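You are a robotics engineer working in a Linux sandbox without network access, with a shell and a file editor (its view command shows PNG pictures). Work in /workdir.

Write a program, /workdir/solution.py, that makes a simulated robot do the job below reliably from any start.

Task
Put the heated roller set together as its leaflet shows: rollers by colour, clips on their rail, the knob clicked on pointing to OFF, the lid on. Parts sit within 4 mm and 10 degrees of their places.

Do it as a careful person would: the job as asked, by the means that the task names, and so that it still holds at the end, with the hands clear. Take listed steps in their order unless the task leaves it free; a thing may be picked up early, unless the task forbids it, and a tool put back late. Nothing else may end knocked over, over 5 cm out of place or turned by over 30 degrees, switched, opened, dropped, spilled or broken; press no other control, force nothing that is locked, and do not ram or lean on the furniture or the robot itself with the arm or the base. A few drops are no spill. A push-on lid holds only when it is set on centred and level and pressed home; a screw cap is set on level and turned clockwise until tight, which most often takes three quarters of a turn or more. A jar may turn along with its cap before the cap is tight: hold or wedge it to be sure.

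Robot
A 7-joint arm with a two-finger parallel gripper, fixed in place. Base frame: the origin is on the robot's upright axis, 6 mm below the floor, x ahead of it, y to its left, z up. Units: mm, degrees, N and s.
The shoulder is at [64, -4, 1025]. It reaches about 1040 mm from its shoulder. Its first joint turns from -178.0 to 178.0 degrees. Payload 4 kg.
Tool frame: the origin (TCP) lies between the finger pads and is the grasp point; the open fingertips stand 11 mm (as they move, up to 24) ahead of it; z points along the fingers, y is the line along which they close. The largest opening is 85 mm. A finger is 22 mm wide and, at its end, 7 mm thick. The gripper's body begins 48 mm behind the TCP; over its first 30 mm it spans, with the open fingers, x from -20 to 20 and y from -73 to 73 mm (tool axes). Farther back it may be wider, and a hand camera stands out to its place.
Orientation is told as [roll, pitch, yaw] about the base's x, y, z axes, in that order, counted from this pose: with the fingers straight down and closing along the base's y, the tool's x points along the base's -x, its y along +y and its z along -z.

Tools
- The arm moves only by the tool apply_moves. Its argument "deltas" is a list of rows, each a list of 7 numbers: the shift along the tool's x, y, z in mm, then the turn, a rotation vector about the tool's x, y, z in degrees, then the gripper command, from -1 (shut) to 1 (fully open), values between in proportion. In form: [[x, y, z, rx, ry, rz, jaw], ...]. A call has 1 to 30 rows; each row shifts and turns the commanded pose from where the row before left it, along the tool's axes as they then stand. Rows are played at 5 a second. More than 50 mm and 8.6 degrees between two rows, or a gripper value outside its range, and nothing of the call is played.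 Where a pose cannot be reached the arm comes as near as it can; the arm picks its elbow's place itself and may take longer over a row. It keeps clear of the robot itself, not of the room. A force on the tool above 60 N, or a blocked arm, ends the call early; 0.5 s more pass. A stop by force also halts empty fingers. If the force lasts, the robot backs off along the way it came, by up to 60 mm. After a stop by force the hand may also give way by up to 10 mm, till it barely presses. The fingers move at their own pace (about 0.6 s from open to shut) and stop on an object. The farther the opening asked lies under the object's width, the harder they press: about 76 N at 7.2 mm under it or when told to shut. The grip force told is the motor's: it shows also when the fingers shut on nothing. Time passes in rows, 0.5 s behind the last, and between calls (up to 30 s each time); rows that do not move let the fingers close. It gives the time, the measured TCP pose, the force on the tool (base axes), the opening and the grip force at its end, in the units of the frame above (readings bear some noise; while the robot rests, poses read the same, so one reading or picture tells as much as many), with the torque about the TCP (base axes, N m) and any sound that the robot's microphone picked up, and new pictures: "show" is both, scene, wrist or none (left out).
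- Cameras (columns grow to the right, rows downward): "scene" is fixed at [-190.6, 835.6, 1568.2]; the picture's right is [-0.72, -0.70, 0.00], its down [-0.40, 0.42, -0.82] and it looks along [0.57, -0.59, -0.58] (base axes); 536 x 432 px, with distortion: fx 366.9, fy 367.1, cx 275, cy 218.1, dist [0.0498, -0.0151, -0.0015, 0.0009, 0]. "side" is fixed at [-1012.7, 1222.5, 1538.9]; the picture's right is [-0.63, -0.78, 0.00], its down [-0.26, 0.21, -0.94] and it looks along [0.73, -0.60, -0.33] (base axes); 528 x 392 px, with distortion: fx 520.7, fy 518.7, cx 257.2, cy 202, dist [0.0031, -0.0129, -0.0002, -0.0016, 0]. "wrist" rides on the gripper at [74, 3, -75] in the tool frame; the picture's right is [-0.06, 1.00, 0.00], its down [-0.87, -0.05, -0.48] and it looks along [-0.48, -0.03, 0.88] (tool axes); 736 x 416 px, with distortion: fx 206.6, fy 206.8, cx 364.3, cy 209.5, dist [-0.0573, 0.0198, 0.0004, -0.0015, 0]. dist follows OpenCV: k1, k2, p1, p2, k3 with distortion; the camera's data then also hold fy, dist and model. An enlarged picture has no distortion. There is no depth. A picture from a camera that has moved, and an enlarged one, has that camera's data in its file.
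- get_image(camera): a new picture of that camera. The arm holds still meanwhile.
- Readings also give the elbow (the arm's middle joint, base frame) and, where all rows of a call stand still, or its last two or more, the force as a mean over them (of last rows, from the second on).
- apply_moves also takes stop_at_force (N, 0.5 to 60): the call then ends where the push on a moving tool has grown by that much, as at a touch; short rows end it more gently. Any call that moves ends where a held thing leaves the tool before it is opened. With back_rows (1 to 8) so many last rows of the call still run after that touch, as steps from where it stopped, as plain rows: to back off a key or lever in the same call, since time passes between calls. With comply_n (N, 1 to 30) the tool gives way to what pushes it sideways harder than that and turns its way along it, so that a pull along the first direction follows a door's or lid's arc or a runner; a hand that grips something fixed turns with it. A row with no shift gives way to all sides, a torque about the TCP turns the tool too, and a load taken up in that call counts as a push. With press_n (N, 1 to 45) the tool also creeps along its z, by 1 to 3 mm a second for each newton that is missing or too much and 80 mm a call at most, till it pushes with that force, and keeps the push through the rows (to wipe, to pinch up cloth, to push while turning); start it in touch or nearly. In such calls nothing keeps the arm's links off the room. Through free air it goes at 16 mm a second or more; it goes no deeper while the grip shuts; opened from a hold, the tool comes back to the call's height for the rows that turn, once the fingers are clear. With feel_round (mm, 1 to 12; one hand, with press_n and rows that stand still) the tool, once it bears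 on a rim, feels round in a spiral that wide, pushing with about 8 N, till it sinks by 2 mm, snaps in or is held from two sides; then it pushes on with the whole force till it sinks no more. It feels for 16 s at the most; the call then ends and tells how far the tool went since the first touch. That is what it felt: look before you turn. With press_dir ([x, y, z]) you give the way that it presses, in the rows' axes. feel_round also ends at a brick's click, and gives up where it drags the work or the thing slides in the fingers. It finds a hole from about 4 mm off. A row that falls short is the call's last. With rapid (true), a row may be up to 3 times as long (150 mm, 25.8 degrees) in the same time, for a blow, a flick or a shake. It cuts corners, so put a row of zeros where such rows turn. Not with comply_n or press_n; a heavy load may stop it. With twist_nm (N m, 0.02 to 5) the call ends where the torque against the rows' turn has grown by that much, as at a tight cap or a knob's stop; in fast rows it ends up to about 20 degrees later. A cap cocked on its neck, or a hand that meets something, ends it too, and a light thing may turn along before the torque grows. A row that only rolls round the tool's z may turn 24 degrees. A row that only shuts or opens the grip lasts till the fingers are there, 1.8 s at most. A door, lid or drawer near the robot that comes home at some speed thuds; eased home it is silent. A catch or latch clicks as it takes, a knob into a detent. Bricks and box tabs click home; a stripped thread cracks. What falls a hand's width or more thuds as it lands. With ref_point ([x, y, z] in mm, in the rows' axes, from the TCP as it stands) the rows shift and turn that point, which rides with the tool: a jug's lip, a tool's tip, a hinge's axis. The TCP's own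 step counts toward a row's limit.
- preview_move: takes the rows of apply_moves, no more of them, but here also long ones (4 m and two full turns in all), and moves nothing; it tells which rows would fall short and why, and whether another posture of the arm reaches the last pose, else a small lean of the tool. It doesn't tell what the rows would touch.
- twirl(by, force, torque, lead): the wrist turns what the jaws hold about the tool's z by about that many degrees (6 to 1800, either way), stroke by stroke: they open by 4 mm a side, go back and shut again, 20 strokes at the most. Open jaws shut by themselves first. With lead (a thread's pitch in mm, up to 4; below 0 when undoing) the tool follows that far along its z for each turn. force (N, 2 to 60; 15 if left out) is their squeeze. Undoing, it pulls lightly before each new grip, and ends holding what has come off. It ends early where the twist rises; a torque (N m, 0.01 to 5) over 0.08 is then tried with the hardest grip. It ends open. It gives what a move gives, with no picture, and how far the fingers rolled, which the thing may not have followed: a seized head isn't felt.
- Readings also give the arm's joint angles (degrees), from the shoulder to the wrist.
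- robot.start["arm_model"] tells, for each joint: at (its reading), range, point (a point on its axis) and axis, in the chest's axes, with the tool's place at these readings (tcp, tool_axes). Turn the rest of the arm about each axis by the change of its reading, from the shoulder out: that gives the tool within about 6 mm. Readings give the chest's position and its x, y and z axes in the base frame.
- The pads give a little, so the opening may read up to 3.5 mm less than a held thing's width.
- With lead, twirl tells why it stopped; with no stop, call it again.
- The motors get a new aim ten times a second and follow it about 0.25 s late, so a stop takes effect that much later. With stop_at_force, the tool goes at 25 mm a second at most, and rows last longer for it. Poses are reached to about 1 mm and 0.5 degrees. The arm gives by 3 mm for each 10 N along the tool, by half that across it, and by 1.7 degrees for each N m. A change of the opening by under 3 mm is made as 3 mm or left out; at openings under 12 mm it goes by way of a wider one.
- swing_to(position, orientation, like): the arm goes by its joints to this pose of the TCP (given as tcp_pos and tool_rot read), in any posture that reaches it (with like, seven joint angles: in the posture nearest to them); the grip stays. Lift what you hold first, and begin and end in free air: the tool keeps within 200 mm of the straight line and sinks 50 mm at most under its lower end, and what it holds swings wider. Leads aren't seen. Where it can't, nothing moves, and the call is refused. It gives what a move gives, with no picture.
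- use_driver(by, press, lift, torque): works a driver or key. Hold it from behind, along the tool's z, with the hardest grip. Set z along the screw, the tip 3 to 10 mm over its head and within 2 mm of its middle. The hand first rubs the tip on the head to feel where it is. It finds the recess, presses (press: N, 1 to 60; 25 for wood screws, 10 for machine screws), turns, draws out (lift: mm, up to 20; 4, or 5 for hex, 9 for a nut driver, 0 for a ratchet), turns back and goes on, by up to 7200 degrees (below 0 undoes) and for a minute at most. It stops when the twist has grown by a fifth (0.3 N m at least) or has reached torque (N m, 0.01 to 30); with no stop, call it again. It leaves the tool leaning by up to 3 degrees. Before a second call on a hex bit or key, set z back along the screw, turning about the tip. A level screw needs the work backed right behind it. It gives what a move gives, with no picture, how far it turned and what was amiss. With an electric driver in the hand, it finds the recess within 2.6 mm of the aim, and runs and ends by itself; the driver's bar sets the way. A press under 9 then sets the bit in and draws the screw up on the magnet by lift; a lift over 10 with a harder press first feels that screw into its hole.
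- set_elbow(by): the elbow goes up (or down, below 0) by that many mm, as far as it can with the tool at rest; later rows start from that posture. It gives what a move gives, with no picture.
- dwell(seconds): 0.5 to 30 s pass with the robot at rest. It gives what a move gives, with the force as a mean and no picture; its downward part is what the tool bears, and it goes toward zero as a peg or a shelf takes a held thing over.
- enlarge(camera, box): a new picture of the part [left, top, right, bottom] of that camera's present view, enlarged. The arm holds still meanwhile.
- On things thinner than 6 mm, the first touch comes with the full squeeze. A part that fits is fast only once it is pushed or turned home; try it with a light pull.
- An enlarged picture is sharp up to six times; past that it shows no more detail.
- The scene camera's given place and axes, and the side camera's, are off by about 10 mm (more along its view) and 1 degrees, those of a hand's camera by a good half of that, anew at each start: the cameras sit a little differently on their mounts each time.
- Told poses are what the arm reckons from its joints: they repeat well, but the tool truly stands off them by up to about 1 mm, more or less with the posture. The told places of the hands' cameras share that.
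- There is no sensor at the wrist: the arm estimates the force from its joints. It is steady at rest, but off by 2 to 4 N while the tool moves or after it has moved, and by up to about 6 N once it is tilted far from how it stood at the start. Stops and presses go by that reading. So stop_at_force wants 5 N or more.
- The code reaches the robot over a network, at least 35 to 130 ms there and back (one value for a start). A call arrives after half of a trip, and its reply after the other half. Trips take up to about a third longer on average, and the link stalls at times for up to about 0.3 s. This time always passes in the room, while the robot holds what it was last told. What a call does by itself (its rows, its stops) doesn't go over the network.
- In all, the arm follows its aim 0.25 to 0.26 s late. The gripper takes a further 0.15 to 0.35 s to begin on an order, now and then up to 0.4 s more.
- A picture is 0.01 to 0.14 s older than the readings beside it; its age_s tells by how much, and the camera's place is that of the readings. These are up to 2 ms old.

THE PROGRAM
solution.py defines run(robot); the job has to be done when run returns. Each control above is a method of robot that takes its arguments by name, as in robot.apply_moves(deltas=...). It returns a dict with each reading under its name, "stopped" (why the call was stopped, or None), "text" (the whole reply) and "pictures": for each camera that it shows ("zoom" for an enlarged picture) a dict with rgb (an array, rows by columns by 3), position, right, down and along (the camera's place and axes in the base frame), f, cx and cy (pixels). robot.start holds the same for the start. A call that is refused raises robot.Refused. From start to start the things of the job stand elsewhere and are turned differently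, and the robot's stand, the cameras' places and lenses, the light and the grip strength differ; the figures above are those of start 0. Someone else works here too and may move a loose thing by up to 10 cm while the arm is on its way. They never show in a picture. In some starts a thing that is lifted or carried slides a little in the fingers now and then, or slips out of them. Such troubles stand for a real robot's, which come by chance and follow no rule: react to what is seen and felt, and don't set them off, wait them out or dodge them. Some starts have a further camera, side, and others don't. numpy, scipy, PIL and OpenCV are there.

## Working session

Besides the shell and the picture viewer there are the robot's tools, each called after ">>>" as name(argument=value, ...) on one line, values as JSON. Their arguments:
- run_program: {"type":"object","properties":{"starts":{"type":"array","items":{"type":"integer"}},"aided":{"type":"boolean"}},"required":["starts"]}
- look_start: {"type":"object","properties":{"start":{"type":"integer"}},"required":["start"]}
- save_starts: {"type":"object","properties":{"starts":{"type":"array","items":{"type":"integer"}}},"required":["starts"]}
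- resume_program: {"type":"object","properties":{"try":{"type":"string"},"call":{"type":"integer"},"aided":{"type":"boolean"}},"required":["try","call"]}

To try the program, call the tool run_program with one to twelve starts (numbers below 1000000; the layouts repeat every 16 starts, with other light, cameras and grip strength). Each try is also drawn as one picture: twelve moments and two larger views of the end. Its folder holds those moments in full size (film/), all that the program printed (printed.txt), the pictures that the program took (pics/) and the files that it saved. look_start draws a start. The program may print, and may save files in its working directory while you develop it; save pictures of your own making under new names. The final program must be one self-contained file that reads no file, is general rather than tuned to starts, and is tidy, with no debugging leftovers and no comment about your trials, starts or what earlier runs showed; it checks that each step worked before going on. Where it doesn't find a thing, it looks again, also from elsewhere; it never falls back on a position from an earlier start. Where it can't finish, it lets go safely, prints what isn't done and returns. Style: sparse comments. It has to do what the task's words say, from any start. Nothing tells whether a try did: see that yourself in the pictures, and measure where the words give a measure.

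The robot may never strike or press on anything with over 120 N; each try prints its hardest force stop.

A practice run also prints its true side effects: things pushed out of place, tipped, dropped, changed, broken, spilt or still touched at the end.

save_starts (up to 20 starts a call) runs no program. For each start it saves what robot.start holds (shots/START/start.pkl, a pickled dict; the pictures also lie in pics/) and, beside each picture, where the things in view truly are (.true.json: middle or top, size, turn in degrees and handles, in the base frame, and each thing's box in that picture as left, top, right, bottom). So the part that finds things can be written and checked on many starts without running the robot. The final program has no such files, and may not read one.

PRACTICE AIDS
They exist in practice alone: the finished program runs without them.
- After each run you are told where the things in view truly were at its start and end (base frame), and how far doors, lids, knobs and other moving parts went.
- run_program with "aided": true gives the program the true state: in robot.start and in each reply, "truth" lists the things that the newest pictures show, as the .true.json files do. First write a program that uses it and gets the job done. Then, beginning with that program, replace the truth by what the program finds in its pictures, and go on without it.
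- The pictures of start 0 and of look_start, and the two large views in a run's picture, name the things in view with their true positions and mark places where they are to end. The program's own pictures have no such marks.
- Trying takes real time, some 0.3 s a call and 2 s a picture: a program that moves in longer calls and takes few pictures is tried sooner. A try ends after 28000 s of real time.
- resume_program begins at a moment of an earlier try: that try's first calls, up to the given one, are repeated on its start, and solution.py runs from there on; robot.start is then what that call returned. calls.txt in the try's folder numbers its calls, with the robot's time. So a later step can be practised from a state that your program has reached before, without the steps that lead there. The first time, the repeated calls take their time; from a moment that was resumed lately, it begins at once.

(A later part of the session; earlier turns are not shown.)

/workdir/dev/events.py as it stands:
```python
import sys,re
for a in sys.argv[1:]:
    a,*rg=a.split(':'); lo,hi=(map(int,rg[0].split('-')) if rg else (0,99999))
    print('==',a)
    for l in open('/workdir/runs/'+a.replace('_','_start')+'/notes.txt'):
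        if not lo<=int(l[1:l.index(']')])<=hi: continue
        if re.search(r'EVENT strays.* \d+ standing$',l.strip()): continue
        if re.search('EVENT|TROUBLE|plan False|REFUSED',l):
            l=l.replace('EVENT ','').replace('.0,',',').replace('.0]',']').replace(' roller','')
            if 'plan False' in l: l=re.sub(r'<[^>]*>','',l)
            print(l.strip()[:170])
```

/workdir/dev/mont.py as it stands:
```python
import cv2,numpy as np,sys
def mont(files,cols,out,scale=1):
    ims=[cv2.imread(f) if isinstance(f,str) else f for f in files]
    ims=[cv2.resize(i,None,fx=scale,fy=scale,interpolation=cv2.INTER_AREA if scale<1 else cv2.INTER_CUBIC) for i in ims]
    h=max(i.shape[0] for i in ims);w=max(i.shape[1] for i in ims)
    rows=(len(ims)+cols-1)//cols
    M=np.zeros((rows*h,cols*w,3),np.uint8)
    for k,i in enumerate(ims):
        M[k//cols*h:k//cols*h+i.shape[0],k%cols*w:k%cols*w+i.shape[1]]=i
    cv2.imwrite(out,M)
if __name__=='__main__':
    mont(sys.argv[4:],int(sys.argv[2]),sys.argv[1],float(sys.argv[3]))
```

```bash
cd /workdir && cat src/d_arm.py; sed -n 1,250p src/e_job.py
```

```text
# ---------------------------------------------------------------- the arm

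class Arm:
    """Moves to absolute tool poses and takes hand camera pictures."""

    def __init__(self, robot):
        self.robot, self.reading = robot, robot.start
        self.aim, self.opening, self.sound = self.tool, 85.0, ''
        self.mount = np.eye(4)
        self.lens = robot.start['pictures']['wrist']
        self.told_camera = inv(self.tool) @ View(self.lens).told
        model = robot.start['arm_model']
        joints = np.array(model['point']) + robot.start['chest position']
        self.shoulder = np.r_[joints[0, :2], joints[1, 2]]
        self.links = norm(joints[3] - joints[1]), norm(joints[5] - joints[3])
        self.hand = norm(np.subtract(model['tcp'], model['point'][5]))

    @property
    def tool(self):
        axes = Rotation.from_euler('xyz', self.reading['tool_rot'], degrees=True).as_matrix()
        return frame(axes, self.reading['tcp_pos']) @ DOWN

    @property
    def width(self):
        return self.reading['grip_width']

    @property
    def holding(self):
        return self.reading['grip_force'] > 8 and self.width > self.opening + 1

    @property
    def contorted(self):
        return abs(self.reading['joint angles'][6] - self.twist(self.tool)) > 65

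    def easy_yaw(self, places):
        """The yaw that puts the last joint in the middle of its range."""
        return bearing((places - self.shoulder).T) - 180

    def wrist(self, poses):
        return poses[..., :3, 3] - self.hand * poses[..., :3, 2]

    def twist(self, poses):
        """A tool's yaw, counted from the easy one."""
        return wrap(hand_yaw(poses) - self.easy_yaw(self.wrist(poses)))

    def slack(self, poses):
        """How far each pose keeps within the arm's reach (mm) and the wrist's ranges (degrees): the least of these."""
        spans, (upper, lower) = self.wrist(poses) - self.shoulder, self.links
        reach, (x, y), (u, v, w) = norm(spans, axis=1), unit(spans[:, :2]).T, poses[:, :3, 2].T
        bend = np.arccos(np.clip((lower ** 2 + reach ** 2 - upper ** 2) / (2 * lower * reach), -1, 1))
        slope = np.arcsin(spans[:, 2] / reach) - bend
        flexion = np.degrees(np.arccos(np.clip((x * u + y * v) * np.cos(slope) + w * np.sin(slope), -1, 1)))
        return np.min([upper + lower - 12 - reach, reach - 262, 108 - flexion, 20 + flexion,
                       135 - abs(self.twist(poses)), 200 * (0.87 - abs(x * v - y * u))], 0)

    def path(self, start, goal, pace, eased):
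        """Poses up to pace mm apart. The wrist turns the way round that its last joint allows."""
        twist0, twist1 = self.twist(start), self.twist(goal)
        lean0, lean1 = (turn_vector(turn(z=-hand_yaw(pose)) @ pose @ DOWN) for pose in (start, goal))
        easy = self.easy_yaw(self.wrist(start))
        sweep = wrap(self.easy_yaw(self.wrist(goal)) - easy) + twist1 - twist0
        count = max(norm((goal - start)[:3, 3]) / pace, np.hypot(sweep, norm(lean1 - lean0)) / 7.5)
        strides = np.r_[0.4, np.ones(int(count + 0.2)), 0.4] if eased else np.ones(int(count) + 1)
        return [self.in_reach(shift(*(start + t * (goal - start))[:3, 3]) @ turn(z=easy + twist0 + t * sweep)
                              @ turn(*(lean0 + t * (lean1 - lean0))) @ DOWN) for t in np.cumsum(strides) / strides.sum()]

    def in_reach(self, pose):
        """The pose, shifted level into the arm's reach."""
        span = self.wrist(pose) - self.shoulder
        near, far = np.sqrt(np.maximum(np.square([255, sum(self.links) - 6]) - span[2] ** 2, 0))
        return shift(*unit(span[:2]) * np.clip(norm(span[:2]), near, far) - span[:2]) @ pose

    def play(self, steps, **options):
        jaw = float(np.clip(self.opening / 42.5 - 1, -1, 1))
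        rows = [[*map(float, step[:3, 3]), *map(float, turn_vector(step)), jaw] for step in steps]
        self.reading = self.robot.apply_moves(deltas=rows, show='none', **options)
        self.sound = str(self.reading.get('heard') or self.sound)

    def move(self, *goals, pace=45.0, touch=None, rest=0):
        """Goes to each goal in turn; False if a push of touch newtons stopped it first."""
        poses = [self.aim]
        for goal in goals:
            poses += [*self.path(poses[-1], goal, pace, not touch), self.in_reach(goal)]
        poses = poses[:-1] + poses[-1:] * rest
        for first in range(0, len(poses) - 1, 30):
            leg = poses[first:first + 31]
            self.play([inv(a) @ b for a, b in zip(leg, leg[1:])], **({'stop_at_force': touch} if touch else {}))
            self.aim, stopped = leg[-1], self.reading['stopped']
            if touch and stopped and 'as was asked' in stopped:
                way = unit((leg[-1] - leg[0])[:3, 3])
                self.aim = shift(*way * (way @ (self.tool - self.aim)[:3, 3])) @ self.aim
                return False
            if stopped or 'out of reach' in self.reading['text']:
                self.aim = self.tool
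                raise Trouble(stopped) if stopped else OutOfReach('a pose was out of reach')
        if rest and not touch:
            error = inv(self.aim) @ self.tool
            share = 1.0 if norm(error[:3, 3]) > 2.5 or norm(turn_vector(error)) > 1.5 else 0.2
            note('RESYNC', error) if share == 1 else None
            self.aim = self.aim @ shift(*share * error[:3, 3]) @ turn(*share * turn_vector(error))
        return True

    def ease(self):
        """Takes the push off what the tool bears on."""
        if self.tool[2, 3] > self.aim[2, 3] + 2.5:
            self.move(shift(z=self.tool[2, 3] - self.aim[2, 3] - 0.5) @ self.aim, pace=6)

    def grip(self, opening):
        self.opening = opening
        self.play([np.eye(4)] * 3)

    def rise(self, height):
        """Goes up to this height, even if the tool cannot quite keep its orientation."""
        if height > self.aim[2, 3] + 1:
            try:
                self.move(raised(self.aim, height), pace=30)
            except OutOfReach:
                if self.tool[2, 3] < height - 25:
                    raise

    def unfold(self, toward, height):
        """Takes up the elbow-up posture, facing a place."""
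        yaw = self.easy_yaw(toward)
        like = [wrap(yaw + 180), 20, 0, 90, 0, 70, 0]
        self.rise(height)
        for radius, lift in ((430, 0), (480, 60), (380, 120), (520, 160)):
            place = np.r_[self.shoulder[:2] + radius * unit(toward[:2] - self.shoulder[:2]), height + lift]
            try:
                self.reading = self.robot.swing_to(position=place.tolist(), orientation=[0, 0, wrap(yaw)], like=like)
            except self.robot.Refused:
                continue
            self.aim = self.tool if self.reading['stopped'] else hand_pose(place, yaw)
            return
        raise Trouble('the arm could not take up its working posture')

    def travel(self, goal, height):
        """Goes to the goal, crossing at no less than this height; from an awkward posture it unfolds first."""
        for again in (False, True):
            if again or self.contorted:
                note('EVENT unfold', again, self.reading['joint angles'])
                self.unfold(goal[:3, 3], height + 140)
            try:
                return self.move(*(raised(pose, height) for pose in (self.aim, goal) if pose[2, 3] < height - 1), goal, rest=2)
            except OutOfReach:
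                if again:
                    raise

    def viewpoint(self, target, distance, twist=0.0, lean=15.0):
        """A tool pose within reach from which the camera sees the target clear of the fingers."""
        sight = self.told_camera[:3, 3] + distance * turn(y=-17)[:3, 2]
        poses = [hand_pose(target, self.easy_yaw(target) + twist * 0.98 ** abs(more), lean + more) @ shift(*-sight)
                 for more in sorted(range(-24, 45, 4), key=abs)]
        return self.in_reach(poses[np.minimum(self.slack(np.array(poses)), 5).argmax()])

    def look(self, points):
        """An enlarged picture that takes in these points."""
        camera = self.tool @ self.told_camera
        wide = View(dict(self.lens, position=camera[:3, 3], right=camera[:3, 0], down=camera[:3, 1],
                         along=camera[:3, 2]), self.mount)
        pixels = wide.project(points).clip(0, wide.size)
        half = np.maximum(np.ptp(pixels, axis=0), wide.size[1] / 6) / 2
        middle = np.clip((pixels.min(0) + pixels.max(0)) / 2, half, wide.size - half)
        box = [int(round(v)) for v in (*(middle - half), *(middle + half))]
        picture = self.robot.enlarge(camera='wrist', box=box)['pictures']['zoom']
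        return View(picture, self.mount, [(finger_shapes(self.width), self.tool)])


# ---------------------------------------------------------------- the job

Plan = namedtuple('Plan', 'merit kind pose grip target final')  # target: a seat if final, else a bare spot; in the heater's frame


class Job:
    def __init__(self, robot):
        self.arm = Arm(robot)
        self.pictures = robot.start['pictures']
        self.size, self.kinds = 1.0, make_kinds(1.0)
        self.heater = self.tray = None
        self.heater_model, self.tray_model, self.body = heater_shapes(), tray_shapes(), []
        self.safe_height = self.arm.tool[2, 3]
        self.placed, self.loose = [], {kind.name: [] for kind in self.kinds}
        self.held = self.marks = None  # the held part's pose in the tool's frame, and its edges as seen at the grip
        self.lost = None  # where a part went missing
        self.shunned = []  # tool poses of attempts that failed

    # ------------------------------------------------------------ looking

    def spot(self, x, y, z):
        return carry(self.heater, self.size * np.array([x, y, z]))

    def look_at(self, middle, radius, distance, twist=0.0, lean=15.0):
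        self.arm.travel(self.arm.viewpoint(middle, distance, twist, lean), self.safe_height)
        return self.arm.look(circle(*middle, radius))

    def first_sighting(self):
        arm = self.arm
        level = arm.tool[2, 3] - 270
        cameras = sorted(self.pictures, key=lambda name: name != 'wrist')
        hints = [coloured_patch(View(self.pictures[name]), level) for name in cameras]
        places = [hint for hint in hints if hint is not None and 300 < norm(hint[:2]) < 1000]
        places += [carry(turn(z=angle), (620, 0, level)) for angle in (0, 50, 100, -50, -100)]
        arm.unfold(places[0], level + 350)
        for place in places:
            view = self.look_at(place, 330, 430)
            fit = find_rings(view, self.heater_model, place, 480)
            note('first', *fit)
            if fit.support > 0.7:
                return view, fit.pose
        raise Trouble('the heater was not found')

    def measure(self):
        """Finds the heater from several sides, which also tells its size and how the hand camera sits."""
        sightings = [self.first_sighting()]
        sides = ((0, 340, 0, 15), (-110, 290, 85, -5), (110, 290, -85, -5), (90, 250, -20, 25), (-90, 260, 20, 0))
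        for aside, distance, twist, lean in sides * 3:
            self.arm.mount, self.heater, self.size, misfits = calibrate(sightings)
            note('cal', self.arm.mount, self.heater @ shift(y=-27 * self.size), self.size * 252, misfits)
            if misfits.max() > 1.2:
                sightings = sightings[-1:]
                self.heater = sightings[0][1]
            elif len(sightings) > len(sides):
                break
            self.safe_height = self.heater[2, 3] + 130
            view = self.look_at(self.spot(aside, -20, 0), 130 + abs(aside), distance, twist, lean)
            fit = find_rings(view, self.heater_model, self.heater[:3, 3], 260)
            note('fit', *fit)
            if fit.support > 0.7:
                sightings.append((view, fit.pose))
        else:
            raise Trouble('the heater could not be measured')
        self.kinds = make_kinds(self.size)
        self.heater_model, self.tray_model = scaled(heater_shapes(), self.size), scaled(tray_shapes(), self.size)
        self.body = scaled([Shape(cuboid(0, -27, 126, 117, TABLE_Z, PANEL_Z)),
                            Shape(cuboid(0, DECK_Y, 113.3, 88.6, PANEL_Z, 0))], self.size)
        self.safe_height = self.spot(0, 0, ROLLER_HEIGHT)[2] + 45

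    def left(self, kind):
        return len(kind.seats) - sum(other is kind for other, _ in self.placed)

    def seated(self):
        return [(kind.shapes, self.heater @ seat) for kind, seat in self.placed]

    def standing(self):
        loose = [(kind, pose) for kind in self.kinds for pose in self.loose[kind.name][:self.left(kind)]]
        return loose + [(kind, self.heater @ seat) for kind, seat in self.placed]

    def parts(self, without=None):
        return [(kind.shapes, pose) for kind, pose in self.standing() if without is None or apart(pose, without) > 3]

    def obstacles(self, without=None):
        table = Shape(cuboid(0, 0, 2000, 2000, -400, self.size * TABLE_Z - 1))
        return [([table], self.heater), (self.heater_model + self.body, self.heater),
                (self.tray_model + scaled(tray_walls(), self.size), self.tray), *self.parts(without)]

    def fences(self):
        return [([LEAFLET_ZONE], self.heater)]

    def ground(self, places):
        """The height at which a part rests at these places: on the deck, the panel, a rail, the tray or the table."""
        (x, y, _), (u, v, _) = (carry(inv(pose), places).T / self.size for pose in (self.heater, self.tray))
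        zones = [(abs(x) < 113) & (abs(y - DECK_Y) < 89), (abs(x) < 126) & (abs(y + 27) < 117),
                 *((abs(u + 40) < 70) & (abs(v - rail) < 4.5) for rail in TRAY_RAILS), (abs(u) < 127) & (abs(v) < 153)]
        return self.heater[2, 3] + self.size * np.select(zones, [0, PANEL_Z, TRAY_Z + 2, TRAY_Z + 2, TRAY_Z], TABLE_Z)

    def settled(self, view, kind, pose):
        """The pose, shifted along the line of sight onto the ground, unless the part lies on something else."""
        low, high = bounds(kind.shapes, pose)
        gap, sight = low[2] - self.ground((low + high) / 2), (low + high) / 2 - view.eye
        return shift(*-gap * sight / sight[2]) @ pose if abs(gap) < 6 else pose

    def follow_heater(self, view, blockers=()):
        """Updates the heater's pose from a picture, if it is still about where it was."""
        fit = refine(view, self.heater_model, self.heater, STANDING, [*self.seated(), *blockers], (10, 5, 3, 2.5))
        note('heater', inv(self.heater) @ fit.pose, fit.support)
        if fit.support > 0.55:
            self.heater = shift(*fit.pose[:3, 3]) @ turn(z=bearing(fit.pose[:, 0]))
        return fit.support > 0.55

    def seek_heater(self, held=None):
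        for twist in (0, 60, -60):
            view = self.look_at(self.spot(0, -20, 0), 240, 380, twist)
            blockers = [(held[0], self.arm.tool @ held[1])] if held else []
            shapes = self.heater_model + [Shape(carry(inv(self.heater) @ pose, s.points), s.cue, s.rounding, s.opaque)
                                          for model, pose in self.seated() for s in model]
            fit = locate(view, shapes, self.heater, 130, 6, range(-40, 41, 5), STANDING, blockers)
            note('seek heater', inv(self.heater) @ fit.pose, fit.support)
            if fit.support > 0.55:
                self.heater = fit.pose
                return
        raise Trouble('the heater was not found again')

    def seek_tray(self):
        best = best_fit([])
        for x, y, twist, enough in ((300, -40, 60, 0.72), (300, -40, 0, 0.64), (380, 60, -50, 0.56), (-300, -40, 0, 0.48)):
            view = self.look_at(self.spot(x, y, TABLE_Z), 280, 440, twist)
            fit = locate(view, self.tray_model, shift(*self.spot(x, y, TABLE_Z)), 170, 6, range(0, 360, 4))
            best = best_fit([best, fit, refine(view, self.tray_model, spun(fit.pose, 180))])
            note('seek tray', inv(self.heater) @ best.pose, best.support)
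            if best.support > enough:
                self.tray = best.pose
                return
        raise Trouble('the tray was not found')

    def find_in_tray(self, kind):
        """Yields the poses of such parts, view by view: first where they belong in the tray, then farther round."""
        home = {'clip': (-38, -96, 100), 'knob': (80, -100, 80)}.get(kind.name, (0, 45, 150))
        for (x, y, radius), twist in ((home, 0), ((0, 0, 180), 60), ((*home[:2], home[2] + 100), -40)):
            if self.tray is None:
                self.seek_tray()
            floor = carry(self.tray, self.size * np.array([x, y, TRAY_Z - TABLE_Z]))
            radius, twist = self.size * radius, wrap(twist + 20 * len(self.shunned), 150)
            view = self.look_at(floor + (0, 0, kind.height), radius, np.clip(2.2 * radius, 250, 420), twist)
            for other in self.kinds:
                if self.left(other) and other.height == kind.height:
                    fits = find_parts(view, other, floor, radius + 20, [(self.body, self.heater), *self.seated()])
                    note('found', other.name, *[f.support for f in fits])
                    self.loose[other.name] = [self.settled(view, other, fit.pose) for fit in fits[:self.left(other)]]
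            tray = refine(view, self.tray_model, self.tray, GROUNDED, self.parts(), (10, 6, 4, 2.5))
            note('tray', inv(self.tray) @ tray.pose, tray.support)
            if tray.support > 0.55:
                self.tray = tray.pose
            elif tray.support < 0.45:
                self.seek_tray()
            yield self.loose[kind.name]

    def find_lid(self, kind):
        for x, y, twist in ((-300, -40, 0), (-300, -40, -50), (-380, 60, 0), (-330, -160, 40), (0, -200, 0), (300, -40, 0)):
            view = self.look_at(self.spot(x, y, 0), 260, 400, twist)
            fit = locate(view, kind.shapes, shift(*self.spot(x, y, TABLE_Z)), 170, 10, range(0, 180, 6))
            note('lid', inv(self.heater) @ fit.pose, fit.support)
            self.loose[kind.name] = [fit.pose] if fit.support > 0.6 else []
            yield self.loose[kind.name]

    def find_standing(self, kind):
        return self.find_lid(kind) if kind.name == 'lid' else self.find_in_tray(kind)

    def look_past_parts(self, *where):
        view = self.look_at(*where)
        view.clear &= ~view.covered(self.parts(), 2)
        return view

    def find_strays(self, kind, places, tries):
        """Takes stock of the other parts, then yields each stray one round these places that a close look bears out."""
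        self.loose[kind.name] = []
        for other in {other.height: other for other in self.kinds if self.left(other) and kind.name != 'lid'}.values():
            next(self.find_standing(other))
        for place in places:
            view = self.look_past_parts(np.r_[place[:2], self.ground(place)], 170, 320 + kind.height)
            note('STATE', self, kind, 'wide', place)
            for spot in spot_strays(view, kind, place, 140, self.ground)[:tries]:
                views = [self.look_past_parts(spot, kind.radius + 65, kind.radius + 190, twist, -3) for twist in (50, -50)]
                note('STATE', self, kind, 'close', spot)
                fit = fit_stray(views, kind, spot, self.ground(spot), self.obstacles())
                note('EVENT stray', kind.name, carry(inv(self.heater) @ fit.pose, kind.hull.middle).round(), round(tilt(fit.pose)), fit.support)
                if fit.support > 0.52:
                    self.lost = carry(fit.pose, kind.hull.middle)
                    yield [fit.pose]

    def find(self, kind):
        lost, self.lost = self.lost, None
        if lost is not None:
            yield from self.find_strays(kind, [lost], 5)
        yield from self.find_standing(kind)
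        places = [self.spot(x, y, 0) for x in range(-330, 640, 240) for y in (-220, 20)]
        yield from self.find_strays(kind, sorted(places, key=lambda place: norm(place - self.spot(200, -30, 0))), 3)

    # ------------------------------------------------------------ planning

    def lifted(self, kind, pose):
        """A part's pose, raised till it clears the rollers on the heater."""
        return shift(z=self.spot(0, 0, ROLLER_HEIGHT)[2] + 12 - bounds(kind.shapes, pose)[0][2]) @ pose

    def merits(self, kind, pose, grips, play, fences):
        """How well the hand can hold a part at this pose by each grip; below 0 it cannot."""
        arm, lift = self.arm, self.lifted(kind, pose) @ inv(pose)
        tools = pose @ np.array([grip.pose for grip in grips])
        level = (abs(tools[:, 2, 1]) < 0.45) & (tools[:, 2, 2] < -0.25)
        slack = level * np.minimum(arm.slack(tools), arm.slack(lift @ tools))
        merits = np.full(len(grips), -99.0)
        if slack.max() > 0:
            openings = np.array([grip.width + play for grip in grips])
            gaps = hand_clearances(tools[slack > 0], openings[slack > 0], self.obstacles(pose) + fences)
            merits[slack > 0] = np.minimum(gaps, 2.5 + np.minimum(slack[slack > 0], 40) / 16)
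        for failed in self.shunned:
            alike = (norm(tools - failed, axis=1) < (0.45, 0.45, 0.45, 20)).all(1)
            merits[alike] = np.minimum(merits[alike], 1.6) - 0.75
        return merits

    def plan(self, kind, poses, grips, targets, final=False, beside=()):
        """The best way to take a part from one of these poses to one of these targets, or None."""
        fences = [] if final else [*self.fences(), *beside]
        picking = np.array([self.merits(kind, pose, grips, APPROACH, fences) for pose in poses])
        camera_low = np.array([[(pose @ grip.pose)[2, 0] < -0.45 for grip in grips] for pose in poses])
        picking[camera_low] = -99
        usable = np.flatnonzero(picking.max(0) > -0.5)
        if not usable.size or not targets:
            return None
        grips, picking = [grips[index] for index in usable], picking[:, None, usable]
        placing = np.array([self.merits(kind, self.heater @ target, grips, RELEASE if final else APPROACH, fences)
                            for target in targets])
        worst = np.minimum(picking, placing)
        total = np.where(worst > -0.5, worst + 0.2 * (picking + placing) - [grip.cost for grip in grips], -np.inf)
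        pose, target, grip = np.unravel_index(total.argmax(), total.shape)
        note('plan', final, grips[grip].pose, grips[grip].cost, picking[pose, 0, grip], placing[target, grip], total.max(), targets[target])
        return Plan(total.max(), kind, poses[pose], grips[grip], targets[target], final) if total.max() > -np.inf else None

    def bare_spots(self, kind, fall, away_from=None):
        """Some poses, in the heater's frame, in which a part turned by fall rests in the tray, clear of everything."""
        low, high = bounds(kind.shapes, fall)
        rest, footprint = resting(kind, fall), grid(0.5, 0.125) * (high - low) + (0, 0, 7)
        places = carry(self.tray, self.size * (grid(135, 15) + (0, 0, TRAY_Z - TABLE_Z)))
        spots = [shift(*place) @ turn(z=yaw) for place in places[self.ground(places) > places[:, 2] - 2]
                 for yaw in range(0, 360, 30) if away_from is None or apart(shift(*place), away_from) > 90]
        bare = np.flatnonzero(clearances([carry(spot, footprint) for spot in spots], self.obstacles(), 8.0) > 7)
        return [inv(self.heater) @ spots[index] @ rest for index in np.random.default_rng(0).permutation(bare)[:150]]

    def plan_righting(self, kind, pose):
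```

```bash
cd /workdir && sed -n 250,520p src/e_job.py; cat dev/tail.py dev/inject.py dev/stray.py dev/offline.py
```

```text
    def plan_righting(self, kind, pose):
        """A way to stand a fallen part up in the tray or, failing that, to lay it where its top is easier to get at."""
        if kind.round:
            pose = shift(*pose[:3, 3]) @ turn(z=bearing(pose[:, 2])) @ turn(y=tilt(pose))
        poses = [pose, pose @ (shift(z=kind.height) @ turn(y=180) if 'roller' in kind.name else turn(z=180))]
        stand = self.plan(kind, poses, kind.side_grips, self.bare_spots(kind, np.eye(4)))
        if stand and stand.merit > 1.5:
            return stand
        by_the_top = [grip for grip in kind.side_grips if grip.pose[2, 2] < -0.45 and grip.cost < 1.3]
        spots = self.bare_spots(kind, turn(x=90)) + self.bare_spots(kind, turn(y=90))
        ease = [self.merits(kind, self.heater @ spot, by_the_top, APPROACH, self.fences()).max() for spot in spots]
        for least in (3, 1.5) if stand else (3, 1.5, 0):
            lay = self.plan(kind, poses, kind.side_grips, [spot for spot, merit in zip(spots, ease) if merit > least])
            if lay:
                return lay
        return stand

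    def plan_room(self, kind, pose):
        """A way to take one of the parts that stand round this one to a bare spot."""
        middle = pose @ shift(*kind.hull.middle)
        for other, place in sorted(self.standing(), key=lambda part: apart(part[1], middle) - part[0].radius):
            if other.name != 'lid' and 5 < apart(place, middle) < 75:
                spots = self.bare_spots(other, np.eye(4), middle)
                plan = self.plan(other, [place], other.grips, spots, beside=[(kind.shapes, pose)])
                if plan:
                    note('EVENT make room', other.name, inv(self.heater) @ place)
                    return plan

    def choose(self, kind, seat):
        for poses in filter(None, self.find(kind)):
            if tilt(poses[0]) > 5 and kind.side_grips:
                plan = self.plan_righting(kind, poses[0])
            else:
                plan = self.plan(kind, poses, kind.grips, [seat @ turn(z=spin) for spin in range(0, 360, kind.period)], True)
            plan = plan or self.plan_room(kind, poses[0])
            if plan:
                return plan
        raise Trouble(f'no {kind.name} was found that could be gripped')

    # ------------------------------------------------------------ handling

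    def look_close(self, kind, pose, margin):
        return self.arm.look(carry(pose, cylinder(0, 0, kind.radius + margin, 0, kind.height)))

    def pinpoint(self, kind, pose, others):
        """A part's exact pose, seen from just above it."""
        view = self.look_close(kind, pose, 20)
        fit = refine(view, kind.shapes, pose, UPRIGHT, others, (12, 7, 4, 2.5))
        note('hover', inv(pose) @ fit.pose, fit.support)
        if fit.support < 0.7:
            fit = best_fit([fit, locate(view, kind.shapes, pose, 9, 1.5, range(-12, 13, 6), UPRIGHT, others)])
            note('hover again', inv(pose) @ fit.pose, fit.support)
        if fit.support < 0.5:
            raise Trouble(f'the {kind.name} was no longer where it had been seen')
        grounded = refine(view, kind.shapes, self.settled(view, kind, fit.pose), GROUNDED, others)
        note('grounded', inv(pose) @ grounded.pose, grounded.support)
        return grounded.pose if grounded.support > fit.support - 0.25 else fit.pose

    def way_out(self, kind, pose, tool, margin):
        """The shift, in the plane of the pads, that takes the fingertips this far over a part."""
        tips = carry(tool, rectangle(0, 0, fingertip(20), 11, 15))[:, 2].min()
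        up = np.array([0, 0, 1]) - tool[2, 1] * tool[:3, 1]
        return shift(*up / up[2] * (bounds(kind.shapes, pose)[1][2] + margin - tips))

    def pick(self, kind, plan):
        arm, grip, others = self.arm, plan.grip, self.obstacles(plan.pose)
        over = self.way_out(kind, plan.pose, plan.pose @ grip.pose, 13)
        arm.opening = grip.width + APPROACH
        arm.travel(over @ plan.pose @ grip.pose, max(self.safe_height, bounds(kind.shapes, plan.pose)[1][2] + 45))
        pose = self.pinpoint(kind, plan.pose, others)
        goal = pose @ grip.pose
        if apart(over @ goal, arm.aim) > 1.5:
            arm.move(over @ goal)
        if not arm.move(goal, pace=5, touch=7) and arm.tool[2, 3] > goal[2, 3] + 1.5:
            raise Trouble(f'the fingers met something beside the {kind.name}')
        arm.grip(grip.width - kind.squeeze)
        note('gripped', inv(goal) @ arm.tool, arm.width - grip.width, arm.reading['grip_force'], arm.reading['joint angles'])
        if not arm.holding or abs(arm.width + 1 - grip.width) > 4:
            arm.grip(grip.width + APPROACH)
            raise Trouble(f'the fingers missed the {kind.name}')
        held, tool = inv(grip.pose), arm.tool
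        held[::2, 3] = (inv(tool) @ pose)[::2, 3]
        view = self.look_close(kind, tool @ held, 30)
        fit = refine(view, kind.shapes, tool @ held, GRIPPED, others, (10, 6, 4, 2.5), tool[:3, :3])
        note('reference', inv(tool) @ fit.pose @ inv(held), fit.support)
        self.held, self.marks = inv(tool) @ fit.pose, imprint(view, kind.shapes, fit.pose, others)
        arm.move(shift(z=22) @ arm.aim, pace=10)

    def follow_spin(self, view, kind):
        """Updates how far a held roller has spun about its axis, which its slot shows."""
        if 'roller' in kind.name:
            pose = self.arm.tool @ self.held
            fit = locate(view, kind.shapes[-1:], pose, 4, 0.6, range(-20, 21, 4))
            note('spin', inv(pose) @ fit.pose, fit.support)
            if fit.support > 0.6:
                spin = turn(z=turn_vector(inv(pose) @ fit.pose)[2])
                outline = norm(self.marks.points[:, :2], axis=1) > 0.8 * kind.radius
                for column in self.marks[:3]:
                    column[outline] = carry(inv(spin), column[outline])
                self.held = self.held @ spin

    def follow_slide(self, view):
        """Updates how the part lies in the fingers, if it has slid or tipped between the pads."""
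        tool = self.arm.tool
        still = best = refine(view, self.marks, tool @ self.held, GRIPPED, (), (4, 2.5), tool[:3, :3])
        pads = shift(z=fingertip(self.arm.width) - 5)
        poses = [tool @ pads @ turn(y=angle) @ inv(pads) @ self.held for angle in range(-24, 25, 3)]
        for guess in [still, *search(view, self.marks, poses, grid(12, 0.6, tool[:3, :3].T[::2]), 0.6)]:
            best = best_fit([best, refine(view, self.marks, guess.pose, SLID, (), (7, 4, 2.5), tool[:3, :3])])
        travel = carry(inv(tool @ self.held) @ best.pose, self.marks.points) - self.marks.points
        travel = np.quantile(abs((travel * self.marks.normals).sum(1)), 0.9)
        note('in hand', inv(pads) @ inv(tool) @ best.pose @ inv(self.held) @ pads, still.support, best.support, travel, len(self.marks.points), 'foot', inv(tool @ self.held) @ best.pose)
        slid = travel > 0.9 and best.support > max(still.support + 0.12, 0.45)
        note('SLID') if slid else None
        self.held = inv(tool) @ (best if slid else still).pose

    def aim_at_seat(self, kind, seat):
        """Hovers over the seat and measures both the heater and how the part lies in the fingers."""
        arm = self.arm
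        for _ in range(4):
            goal = self.lifted(kind, self.heater @ seat) @ inv(self.held)
            arm.travel(goal, goal[2, 3])
            if not arm.holding:
                raise Trouble(f'the {kind.name} slipped out')
            view = arm.look(np.vstack([carry(arm.tool @ self.held, cylinder(0, 0, kind.radius + 6, 0, kind.height)),
                                       carry(self.heater @ seat, circle(0, 0, 0, 55))]))
            self.follow_spin(view, kind)
            self.follow_slide(view)
            if self.follow_heater(view, [(kind.shapes, arm.tool @ self.held)]):
                return
            self.seek_heater((kind.shapes, self.held))
        raise Trouble('the heater was not seen clearly')

    def slide_on(self, kind, goal, force):
        """Lowers the held part onto its seat; False if it does not get there."""
        arm = self.arm
        arm.move(shift(z=kind.entry + 6) @ goal, pace=20)
        arm.sound = ''
        free = arm.move(shift(z=kind.entry - 5) @ goal, pace=2, touch=force)
        note('entered', free, inv(goal @ self.held) @ arm.tool @ self.held, arm.reading['wrist_force'])
        if free:
            arm.move(shift(z=-1.5) @ goal, pace=4.5, touch=force)
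        note('inserted', arm.tool[2, 3] - goal[2, 3] < 3, 'gap', arm.tool[2, 3] - goal[2, 3], inv(goal @ self.held) @ arm.tool @ self.held, arm.reading['wrist_force'])
        return arm.tool[2, 3] - goal[2, 3] < 3

    def place(self, kind, seat):
        for aside, force in ((0, 10), (0, 14), (1.2, 14), (-1.2, 14)):
            self.aim_at_seat(kind, seat)
            if self.slide_on(kind, self.heater @ shift(y=aside) @ seat @ inv(self.held), force):
                return self.let_go(kind, RELEASE)
        raise Trouble(f'the {kind.name} would not go onto its seat')

    def set_down(self, kind, pose):
        arm, goal = self.arm, pose @ inv(self.held)
        arm.travel(shift(z=45) @ goal, self.safe_height + kind.height)
        if arm.move(shift(z=4) @ goal, pace=4, touch=6):
            arm.move(shift(z=-2) @ goal, pace=1, touch=6)
        note('EVENT set down', inv(pose) @ arm.tool @ self.held, arm.reading['wrist_force'], arm.reading['joint angles'])
        self.let_go(kind, APPROACH)

    def let_go(self, kind, play):
        arm = self.arm
        arm.ease()
        arm.grip(arm.width + play)
        out, self.held = self.way_out(kind, arm.aim @ self.held, arm.aim, 24), None
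        arm.move(out @ arm.aim, pace=14, rest=2)

    def is_seated(self, kind, seat):
        for twist in (None, 0, 70):
            if twist is None:
                view = self.look_close(kind, self.heater @ seat, 20)
            else:
                view = self.look_at((self.heater @ seat)[:3, 3], kind.radius + 70, kind.radius + 230, twist)
                if not self.follow_heater(view, [(kind.shapes, self.heater @ seat)]):
                    self.seek_heater()
                    continue
            others = [(self.heater_model, self.heater), *self.seated()]
            fit = refine(view, kind.shapes, self.heater @ seat, SEATED, others, (10, 6, 4, 2.5))
            error = inv(self.heater @ seat) @ fit.pose
            note('CHECK', kind.name, error, fit.support)
            if fit.support > 0.48 and norm(error[:3, 3]) < 3.5 and norm(turn_vector(error)) < 8:
                return True
        return False

    def press_home(self, kind, seat):
        """Presses on the knob with shut fingers till it snaps on; False if it does not."""
        arm, top = self.arm, carry(self.heater @ seat, (0, 0, kind.height + fingertip(0)))
        if 'snap' in arm.sound:
            return True
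        goal = hand_pose(top, arm.easy_yaw(top))
        arm.grip(0)
        arm.travel(shift(z=8) @ goal, self.safe_height)
        for depth in np.arange(5, 40, 2.5):
            if 'snap' not in arm.sound and norm(arm.reading['wrist_force']) < 49:
                arm.move(shift(z=-depth) @ goal, pace=1.2, touch=25)
                note('pressed', arm.tool[2, 3] - goal[2, 3], arm.reading['wrist_force'], arm.sound)
        arm.move(shift(z=25) @ goal, pace=8)
        arm.grip(2 * kind.radius + APPROACH)
        return 'snap' in arm.sound and self.is_seated(kind, seat)

    def carry_out(self, plan):
        """True if the part may now be on its seat. After a failure, what is still held is put back."""
        arm, kind, target = self.arm, plan.kind, self.heater @ plan.target
        try:
            self.pick(kind._replace(shapes=outlines(kind, plan.pose)), plan)
            if plan.final:
                self.place(kind, plan.target)
            else:
                self.placed = [(other, seat) for other, seat in self.placed if apart(self.heater @ seat, plan.pose) > 1]
                self.set_down(kind, target)
            if plan.final or tilt(plan.pose) > 5:
                self.lost = target[:3, 3] if tilt(target) > 5 else None
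            return plan.final
        except Trouble as trouble:
            note('TROUBLE', trouble, inv(self.heater) @ arm.tool, arm.width)
            if self.held is None:
                self.shunned.append(plan.pose @ plan.grip.pose)
            elif arm.holding:
                self.shunned.append(target @ plan.grip.pose)
                self.set_down(kind, plan.pose)
            slipped, self.held = self.held is not None, None
            arm.rise(self.safe_height)
            return slipped

    def fit(self, kind, seat):
        self.shunned = []
        for _ in range(12):
            if len(self.shunned) < 6 and self.carry_out(self.choose(kind, seat)):
                released_at = self.arm.tool[:3, 3]
                if self.is_seated(kind, seat) and (kind.name != 'knob' or self.press_home(kind, seat)):
                    return self.placed.append((kind, seat))
                self.lost = released_at
        raise Trouble(f'the {kind.name} could not be seated')

    def open_seats(self):
        return [(kind, seat) for kind in self.kinds for seat in kind.seats if all(seat is not done for _, done in self.placed)]

    def assemble(self):
        self.measure()
        for _ in range(2 * len(self.open_seats())):
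            if self.open_seats():
                self.fit(*self.open_seats()[0])

    def withdraw(self):
        """Lowers what is still held till it touches, lets go, and takes the hand clear."""
        arm = self.arm
        if arm.holding:
            arm.move(raised(arm.aim, self.spot(0, 0, TABLE_Z)[2] + 25), pace=4, touch=6)
            arm.ease()
            arm.grip(arm.width + APPROACH)
        arm.rise(self.safe_height + 100)


def run(robot):
    job = Job(robot)
    for step in (job.assemble, job.withdraw):
        try:
            step()
        except (Trouble, robot.Refused) as trouble:
            print(f'Stopped: {trouble}.')
    missing = [f'{job.left(kind)} x {kind.name}' for kind in job.kinds if job.left(kind)]
    print('Not done: ' + ', '.join(missing) + '.' if missing else 'The set is put together.')


_run = run


def run(robot):
    import pickle, time
    log = []

    def slim(r):
        r = dict(r)
        r['pictures'] = {c: {k: v for k, v in p.items() if k != 'rgb'} for c, p in (r.get('pictures') or {}).items()}
        return r

    class Tap:
        start, Refused = robot.start, robot.Refused

        def __getattr__(self, name):
            def call(**kw):
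                try:
                    r = getattr(robot, name)(**kw)
                except robot.Refused as e:
                    log.append((name, kw, str(e)))
                    note('REFUSED', name, e)
                    raise
                log.append((name, kw, slim(r)))
                N[0] += 1
                extra = [l for l in r['text'].split('\n') if not l.startswith(('clock', 'tcp_pos', 'tool_rot', 'wrist_f', 'torque', 'grip_', 'joint', 'elbow', 'chest', 'mean force', 'joints'))]
                if extra and name != 'enlarge':
                    note('  !', name, r.get('tcp_pos'), r.get('wrist_force'), r.get('grip_width'), [e[:170] for e in extra])
                return r
            return call
    t0 = time.time()
    fits = []
    globals()['_refine'] = refine

    def spy(view, shapes, guess, freedom=STANDING, *a, **k):
        import sys
        fit = _refine(view, shapes, guess, freedom, *a, **k)
        who = sys._getframe(1).f_code.co_name
        if who not in ('locate', 'find_rings', '<genexpr>', '<listcomp>') and not isinstance(shapes, Edges):
            fits.append((N[0], who, len(shapes), shapes[0].extent, guess, fit.pose, fit.support))
        return fit
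    globals()['refine'] = spy
    init = Job.__init__
    jobs = []

    def keep(self, robot):
        jobs.append(self)
        init(self, robot)
    Job.__init__ = keep
    try:
        _run(Tap())
    finally:
        note('real', round(time.time() - t0), 'cpu', round(time.process_time()))
        pickle.dump((jobs[0].arm.mount, jobs[0].heater, jobs[0].size), open('cal.pkl', 'wb'))
        pickle.dump(fits, open('fits.pkl', 'wb'))
        pickle.dump((slim(robot.start), log), open('log.pkl', 'wb'))


N = [0]


STATES = []


def note(*a):
    if a[0] == 'STATE':
        import pickle
        job, kind = a[1:3]
        STATES.append(dict(call=N[0], kind=kind.name, what=a[3], place=a[4], heater=job.heater, tray=job.tray, loose=dict(job.loose), placed=[(k.name, s) for k, s in job.placed]))
        return pickle.dump(STATES, open('states.pkl', 'wb'))

    def f(v):
        if isinstance(v, np.ndarray) and v.shape == (4, 4):
            return f'<{v[0, 3]:.1f} {v[1, 3]:.1f} {v[2, 3]:.1f} | ' + ' '.join(f'{x:.1f}' for x in turn_vector(v)) + '>'
        if isinstance(v, np.ndarray):
            return str(v.round(2).tolist())
        return f'{v:.2f}' if isinstance(v, (float, np.floating)) else str(v)
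    with open('notes.txt', 'a') as h:
        h.write(f'[{N[0]}] ' + ' '.join(f(v) for v in a) + '\n')


LATE = 1


def _inject():
    odds = {'clip': 0.3, 'knob': 0.5, 'lid': 0.4}
    state = {'rng': None, 'armed': False, 'dropped': False}
    pick, play, fit = Job.pick, Arm.play, Job.fit

    def pick2(self, kind, plan):
        if state['rng'] is None:
            state['rng'] = np.random.default_rng(int(np.asarray(self.pictures['wrist']['rgb']).sum()))
        pick(self, kind, plan)
        state.setdefault('late', state['rng'].random() < LATE)
        state['armed'] = plan.final and not state['dropped'] and state['rng'].random() < odds.get(kind.name, 0.3) and state['late'] == (kind.name in odds)
        state['name'] = kind.name

    def play2(self, steps, **options):
        if not state['armed']:
            return play(self, steps, **options)
        state['armed'], state['dropped'] = False, True
        cut = int(state['rng'].integers(1, len(steps))) if state['rng'].random() < 0.6 else 1
        jaw = lambda opening: float(np.clip(opening / 42.5 - 1, -1, 1))
        rows = [[*map(float, s[:3, 3]), *map(float, turn_vector(s)), jaw(self.opening + 16 * (i >= cut - 1))] for i, s in enumerate([*steps[:cut], np.eye(4), np.eye(4)])]
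        self.reading = self.robot.apply_moves(deltas=rows, show='none')
        play(self, [np.eye(4)] * 3)
        note('EVENT INJECTED drop', state['name'], cut, len(steps))
        self.reading = dict(self.reading, stopped='injected drop')

    def fit2(self, kind, seat):
        state['dropped'] = False
        if kind.name == 'clip' and not state['late']:
            raise Trouble('test over')
        try:
            fit(self, kind, seat)
        except Trouble as trouble:
            note('EVENT GAVE UP', trouble)
            raise
        if state['dropped']:
            note('EVENT RECOVERED')
    Job.pick, Arm.play, Job.fit = pick2, play2, fit2


_inject()
exec(open('/workdir/dev/offline.py').read())
import time
_r=refine; F=[]
def refine(*a,**k):
    f=_r(*a,**k); F.append(f); return f
ims=[]
for a in sys.argv[1:]:
    run,call=a.split(':')
    job,kind,spot,views=at_state(run,int(call))
    job.tray=_r(views,job.tray_model,job.tray,GROUNDED,(),(14,10,6,4,2.5)).pose if int(run[:3])<19 else job.tray
    F.clear(); t=time.time(); fit=fit_stray(views,kind,spot,job.ground(spot),job.obstacles()); print(a,round(time.time()-t),'s')
    for f in [fit]+sorted(F,key=lambda f:-f.support)[1:3]: print('  ',carry(inv(job.heater)@f.pose,kind.hull.middle).round(),(inv(job.heater)@f.pose)[:3,2].round(2),(inv(job.heater)@f.pose)[:3,0].round(2),round(f.support,2))
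    if fit.support>0.5 and tilt(fit.pose)>5 and kind.side_grips: job.plan_righting(kind,fit.pose)
    for v in views:
        im=canvas(v,2); draw(im,v,outlines(kind,fit.pose),fit.pose,k=2); p=(v.project(spot)*2).astype(int)
        ims.append(cv2.copyMakeBorder(im,200,200,200,200,0)[p[1]+50:p[1]+350,p[0]+50:p[0]+350])
mont(ims,4,'/tmp/m.png')
exec(open('/workdir/dev/lib.py').read())
def note(*a):
    print(' '.join(fmt(v) if isinstance(v,np.ndarray) and v.shape==(4,4) else f'{v:.2f}' if isinstance(v,(float,np.floating)) else str(v) for v in a))
def job_of(run):
    class R: pass
    start,log=pickle.load(open(run+'/log.pkl','rb'))
    start['pictures']['wrist']['rgb']=np.zeros((416,736,3))
    r=R(); r.start=start; job=Job(r)
    job.arm.mount,job.heater,job.size=pickle.load(open(run+'/cal.pkl','rb'))
    s=job.size; job.kinds=make_kinds(s); job.heater_model,job.tray_model=scaled(heater_shapes(),s),scaled(tray_shapes(),s)
    job.body=scaled([Shape(cuboid(0, -27, 126, 117, TABLE_Z, PANEL_Z)),Shape(cuboid(0, DECK_Y, 113.3, 88.6, PANEL_Z, 0))], s)
    fits=pickle.load(open(run+'/fits.pkl','rb'))
    job.tray=[f for f in fits if f[1]=='find_in_tray'][0][4]
    return job,[l for l in log if isinstance(l[2],dict)]

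def at_state(run,call):
    run='/workdir/runs/'+run.replace('_','_start'); job,log=job_of(run)
    s=[s for s in pickle.load(open(run+'/states.pkl','rb')) if s['call']==call][0]
    job.heater,job.tray,job.loose=s['heater'],s['tray'],s['loose']
    K={k.name:k for k in job.kinds}; job.placed=[(K[n],p) for n,p in s['placed']]
    calls=[i+1 for i,l in enumerate(log[:call]) if l[0]=='enlarge'][-2:]
    views=[view_at(run,c) for c in calls]
    for v in views: v.clear&=~v.covered(job.parts(),2)
    job.arm.reading=views[-1].reading
    return job,K[s['kind']],s['place'],views
```

```bash
cd /workdir && timeout 550 python3 dev/stray.py 018_3:289 017_25:375 2>&1 | cut -c1-220
```

```text
018_3:289 33 s
   [ 197. -141.  -30.] [-0.99  0.15 -0.  ] [ 0.  0. -1.] 0.68
   [ 193. -140.  -30.] [-0.92  0.21  0.32] [ 0.31 -0.06  0.95] 0.67
   [ 198. -141.  -31.] [-0.99  0.13 -0.1 ] [ 0.1  -0.05 -0.99] 0.62
017_25:375 10 s
   [  70. -124.    0.] [-0.  0. -1.] [0.19 0.98 0.  ] 0.5
   [  69. -124.    1.] [-0.  0. -1.] [-0.26  0.97  0.  ] 0.5
   [  69. -124.    1.] [-0.  0. -1.] [-0.75 -0.66 -0.  ] 0.49
```

```bash
cd /workdir && python3 dev/events.py 017_25:350-400 | cut -c1-200 | head -70; cat dev/lib.py | head -60
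```

```text
== 017_25
[375] stray knob [69, -124, 1] 0 0.58
import glob,json,pickle,sys,os,time
src=''.join(open(f).read() for f in sorted(glob.glob('/workdir/src/*.py')))
exec(compile(src,'all','exec'))
sys.path.insert(0,'/workdir/dev')
from mont import mont
def pic(path):
    d=json.load(open(path.replace('.png','.json')))
    d['rgb']=cv2.imread(path)[...,::-1]
    return d
def tool_of(r):
    return frame(Rotation.from_euler('xyz', r['tool_rot'], degrees=True).as_matrix(), r['tcp_pos']) @ DOWN
def views(run,mount=None):
    cal=pickle.load(open(f'{run}/cal.pkl','rb'))
    start,log=pickle.load(open(f'{run}/log.pkl','rb'))
    en=[];last=start
    for n,k,r in log:
        if not isinstance(r,dict): continue
        last={**last,**r}
        if n=='enlarge': en.append(last)
    fs=sorted(glob.glob(f'{run}/pics/*_zoom.png'),key=lambda f:int(os.path.basename(f).split('_')[0]))
    out=[]
    for f,r in zip(fs[-len(en):],en):
        v=View(pic(f),cal[0],[(finger_shapes(r['grip_width']),tool_of(r))]); v.tool=tool_of(r); v.file=f; v.reading=r
        out.append(v)
    return cal,out
def fmt(v):
    return f'<{v[0, 3]:.1f} {v[1, 3]:.1f} {v[2, 3]:.1f} | ' + ' '.join(f'{x:.1f}' for x in turn_vector(v)) + '>'
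def canvas(view,k=2,gain=None):
    im=view.rgb[...,::-1]
    gain=gain or 110/im.mean()
    return cv2.resize((im*gain).clip(0,255).astype(np.uint8),None,fx=k,fy=k,interpolation=cv2.INTER_CUBIC)
def draw(im,view,shapes,pose,col=(0,255,0),k=2,blockers=(),label=None):
    e=visible_edges(view,shapes,pose,blockers,3)
    for p in view.project(carry(pose,e.points)):
        q=((p+0.5)*k-0.5).round().astype(int)
        if 0<=q[1]<im.shape[0] and 0<=q[0]<im.shape[1]: im[q[1],q[0]]=col
    if label:
        q=(view.project(pose[:3,3])*k).astype(int)
        cv2.putText(im,label,tuple(map(int,q)),0,0.45,(0,255,255),1)
def truth(n):
    return json.load(open(f'/workdir/shots/{n%16}/pics/000_scene.true.json'))['things']

def view_at(run,call,mount=None):
    if mount is None: mount=pickle.load(open(f'{run}/cal.pkl','rb'))[0]
    start,log=pickle.load(open(f'{run}/log.pkl','rb'))
    last=start;k=0
    for n,kw,r in [l for l in log if isinstance(l[2],dict)][:call]:
        last={**last,**r}; k+=n=='enlarge'
    fs=sorted(glob.glob(f'{run}/pics/*_zoom.png'),key=lambda f:int(os.path.basename(f).split('_')[0]))
    v=View(pic(fs[k-1]),mount,[(finger_shapes(last['grip_width']),tool_of(last))]); v.tool=tool_of(last); v.file=fs[k-1]; v.reading=last
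    return v
```

View /tmp/m.png

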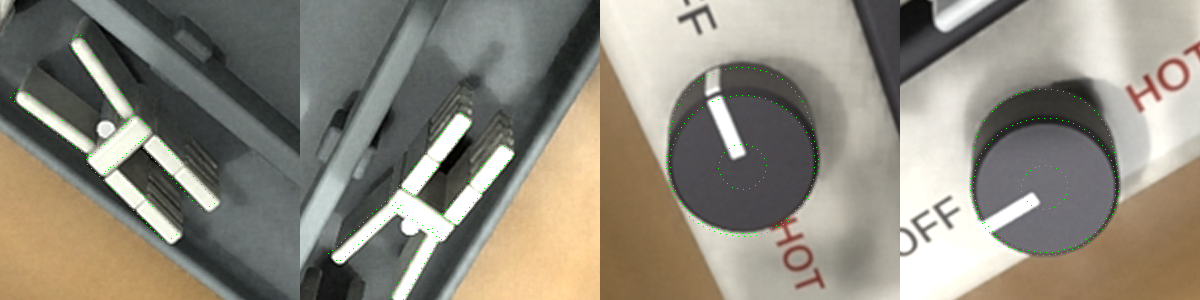

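```bash
cd /workdir && grep -E '^\[(3[4-9][0-9]|40[0-9])\]' runs/017_start25/notes.txt | cut -c1-230
```

```text
[341] CHECK clip <0.5 0.5 -0.0 | -0.1 0.0 -0.2> 0.64
[343] found knob 0.74
[343] tray <2.7 1.1 0.0 | -0.0 -0.0 -0.8> 0.48
[343] plan True <0.0 7.3 30.1 | 115.2 -115.2 22.4> 1.82 2.39 4.56 1.95 <69.4 -124.6 -8.0 | 0.0 0.0 180.0>
[345] hover <-0.1 0.0 1.0 | -0.0 0.0 0.3> 0.69
[345] hover again <-0.1 0.0 1.0 | -0.0 0.0 0.3> 0.69
[345] grounded <-0.1 0.4 0.0 | -0.0 0.0 -0.3> 0.71
[347] gripped <0.1 0.2 -0.3 | -0.1 0.0 -0.3> 0.39 44.80 [48.3, 37.5, 14.6, 125.3, -27.9, -1.9, 1.7]
[348] reference <-0.2 0.7 -0.0 | -0.0 -0.0 0.0> 0.65
[351] in hand <0.1 0.2 0.0 | -0.0 -0.0 0.0> 0.86 0.86 0.19 96 foot <-0.2 -0.1 0.0 | 0.0 0.0 -0.0>
[351] heater <0.2 -0.3 -0.0 | 0.0 0.0 -0.0> 0.91
[353] entered True <-0.1 0.1 5.8 | 0.2 0.1 -0.1> [-0.3, 1.1, 1.7]
[354] inserted True gap 0.80 <-0.2 -0.3 0.8 | 0.0 0.0 -0.1> [1.3, -1.2, 7.4]
[357] CHECK knob <0.0 0.4 0.1 | 0.0 0.0 -0.6> 0.64
[360] pressed 0.32 [0.2, -2.1, 17.5] 
[361] pressed 0.22 [-0.9, -5.6, 29.4] 
[362] pressed 0.12 [-1.5, -7.7, 36.7] 
[363] pressed 0.02 [-1.8, -8.8, 40.4] 
[367] found knob
[367] tray <2.7 1.1 0.0 | -0.0 -0.0 -0.9> 0.48
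[369] lid <-276.1 -31.4 -46.7 | -0.0 -0.0 -175.0> 0.99
[371]   spot [210.9, 451.8, 781.53] 0.80
[371]   spot [242.9, 523.8, 790.0] 0.56
[371]   spot [198.9, 559.8, 790.0] 0.57
[371]   spot [258.9, 459.8, 781.53] 0.53
[371]   spot [226.9, 423.8, 781.53] 0.49
[371]   spot [182.9, 463.8, 743.47] 0.49
[371]   spot [342.9, 527.8, 790.0] 0.57
[375] EVENT stray knob [69.0, -124.0, 1.0] 0 0.58
[375] plan True <0.0 0.0 29.5 | 109.6 -142.8 -0.0> 0.00 5.00 5.00 7.00 <69.4 -124.6 -8.0 | 0.0 0.0 180.0>
[377] hover <-0.7 -0.7 1.5 | 0.0 -0.0 5.4> 0.69
[377] hover again <-0.7 -0.7 1.5 | 0.0 -0.0 5.4> 0.70
[377] grounded <-0.1 1.9 -1.4 | -0.0 -0.0 3.4> 0.51
[380] gripped <0.2 -0.6 -0.2 | -0.0 0.2 -0.0> -0.21 43.50 [80.8, 39.4, 13.7, 99.6, -12.7, 42.4, -25.7]
[381] reference <-0.2 0.4 -0.0 | -0.0 -0.0 0.0> 0.72
[384] in hand <2.4 0.3 -2.8 | 0.0 1.5 -0.1> 0.70 0.93 0.75 100 foot <-1.0 -2.5 2.8 | -1.4 0.4 0.1>
[384] heater <-0.2 0.4 0.0 | 0.0 -0.0 0.2> 0.74
[386] entered True <-0.0 -0.0 8.9 | -0.1 0.1 -0.3> [0.0, -0.8, 7.1]
[387]   ! apply_moves [209.1, 454.3, 816.7] [0.7, 0.9, 0.6] 26.70 ["stopped in row 2: the force on the tool changed by as much as was asked; the commanded pose now lies on the row's line, as far along as the tool got"]
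[387] inserted False gap 8.90 <-0.0 -0.0 8.9 | -0.1 0.1 -0.3> [0.7, 0.9, 0.6]
[389] in hand <3.2 0.1 -2.5 | 0.0 1.6 -0.1> 0.60 0.90 1.30 100 foot <-1.1 -3.4 2.5 | -1.5 0.4 0.1>
[389] SLID
[389] heater <0.1 0.0 -0.0 | 0.0 -0.0 0.0> 0.78
[391] entered True <-0.1 -0.2 5.1 | -0.3 0.1 -0.1> [1.3, 1.3, 0.5]
[392] inserted True gap 2.00 <0.1 -1.1 2.0 | -0.4 -0.0 -0.1> [1.7, 0.3, 7.5]
[396] CHECK knob <0.4 1.4 0.0 | -0.0 -0.0 1.0> 0.51
[399] pressed 0.35 [-0.8, -2.1, 14.9] 
[400] pressed 0.25 [-1.7, -4.9, 24.8] 
[401] pressed 0.15 [-2.6, -7.6, 34.1] 
[402]   ! apply_moves [209.3, 452.5, 816.9] [-2.9, -10.8, 38.4] 0.00 ['heard: snap']
[402] pressed -0.95 [-2.9, -10.8, 38.4] snap
[405] CHECK knob <0.5 -0.3 0.6 | -0.0 -0.0 2.0> 0.66
[407] lid <-276.1 -30.7 -46.7 | -0.0 -0.0 -175.2> 0.99
[407] plan True <-9.0 0.0 104.6 | 172.6 -0.0 51.1> 1.98 5.00 5.00 5.02 <0.0 -9.2 -8.5 | 0.0 0.0 180.0>
[409] hover <0.2 -0.5 0.4 | 0.0 0.0 0.0> 0.94
[409] grounded <0.4 -0.5 0.1 | 0.0 0.0 -0.0> 0.93
```

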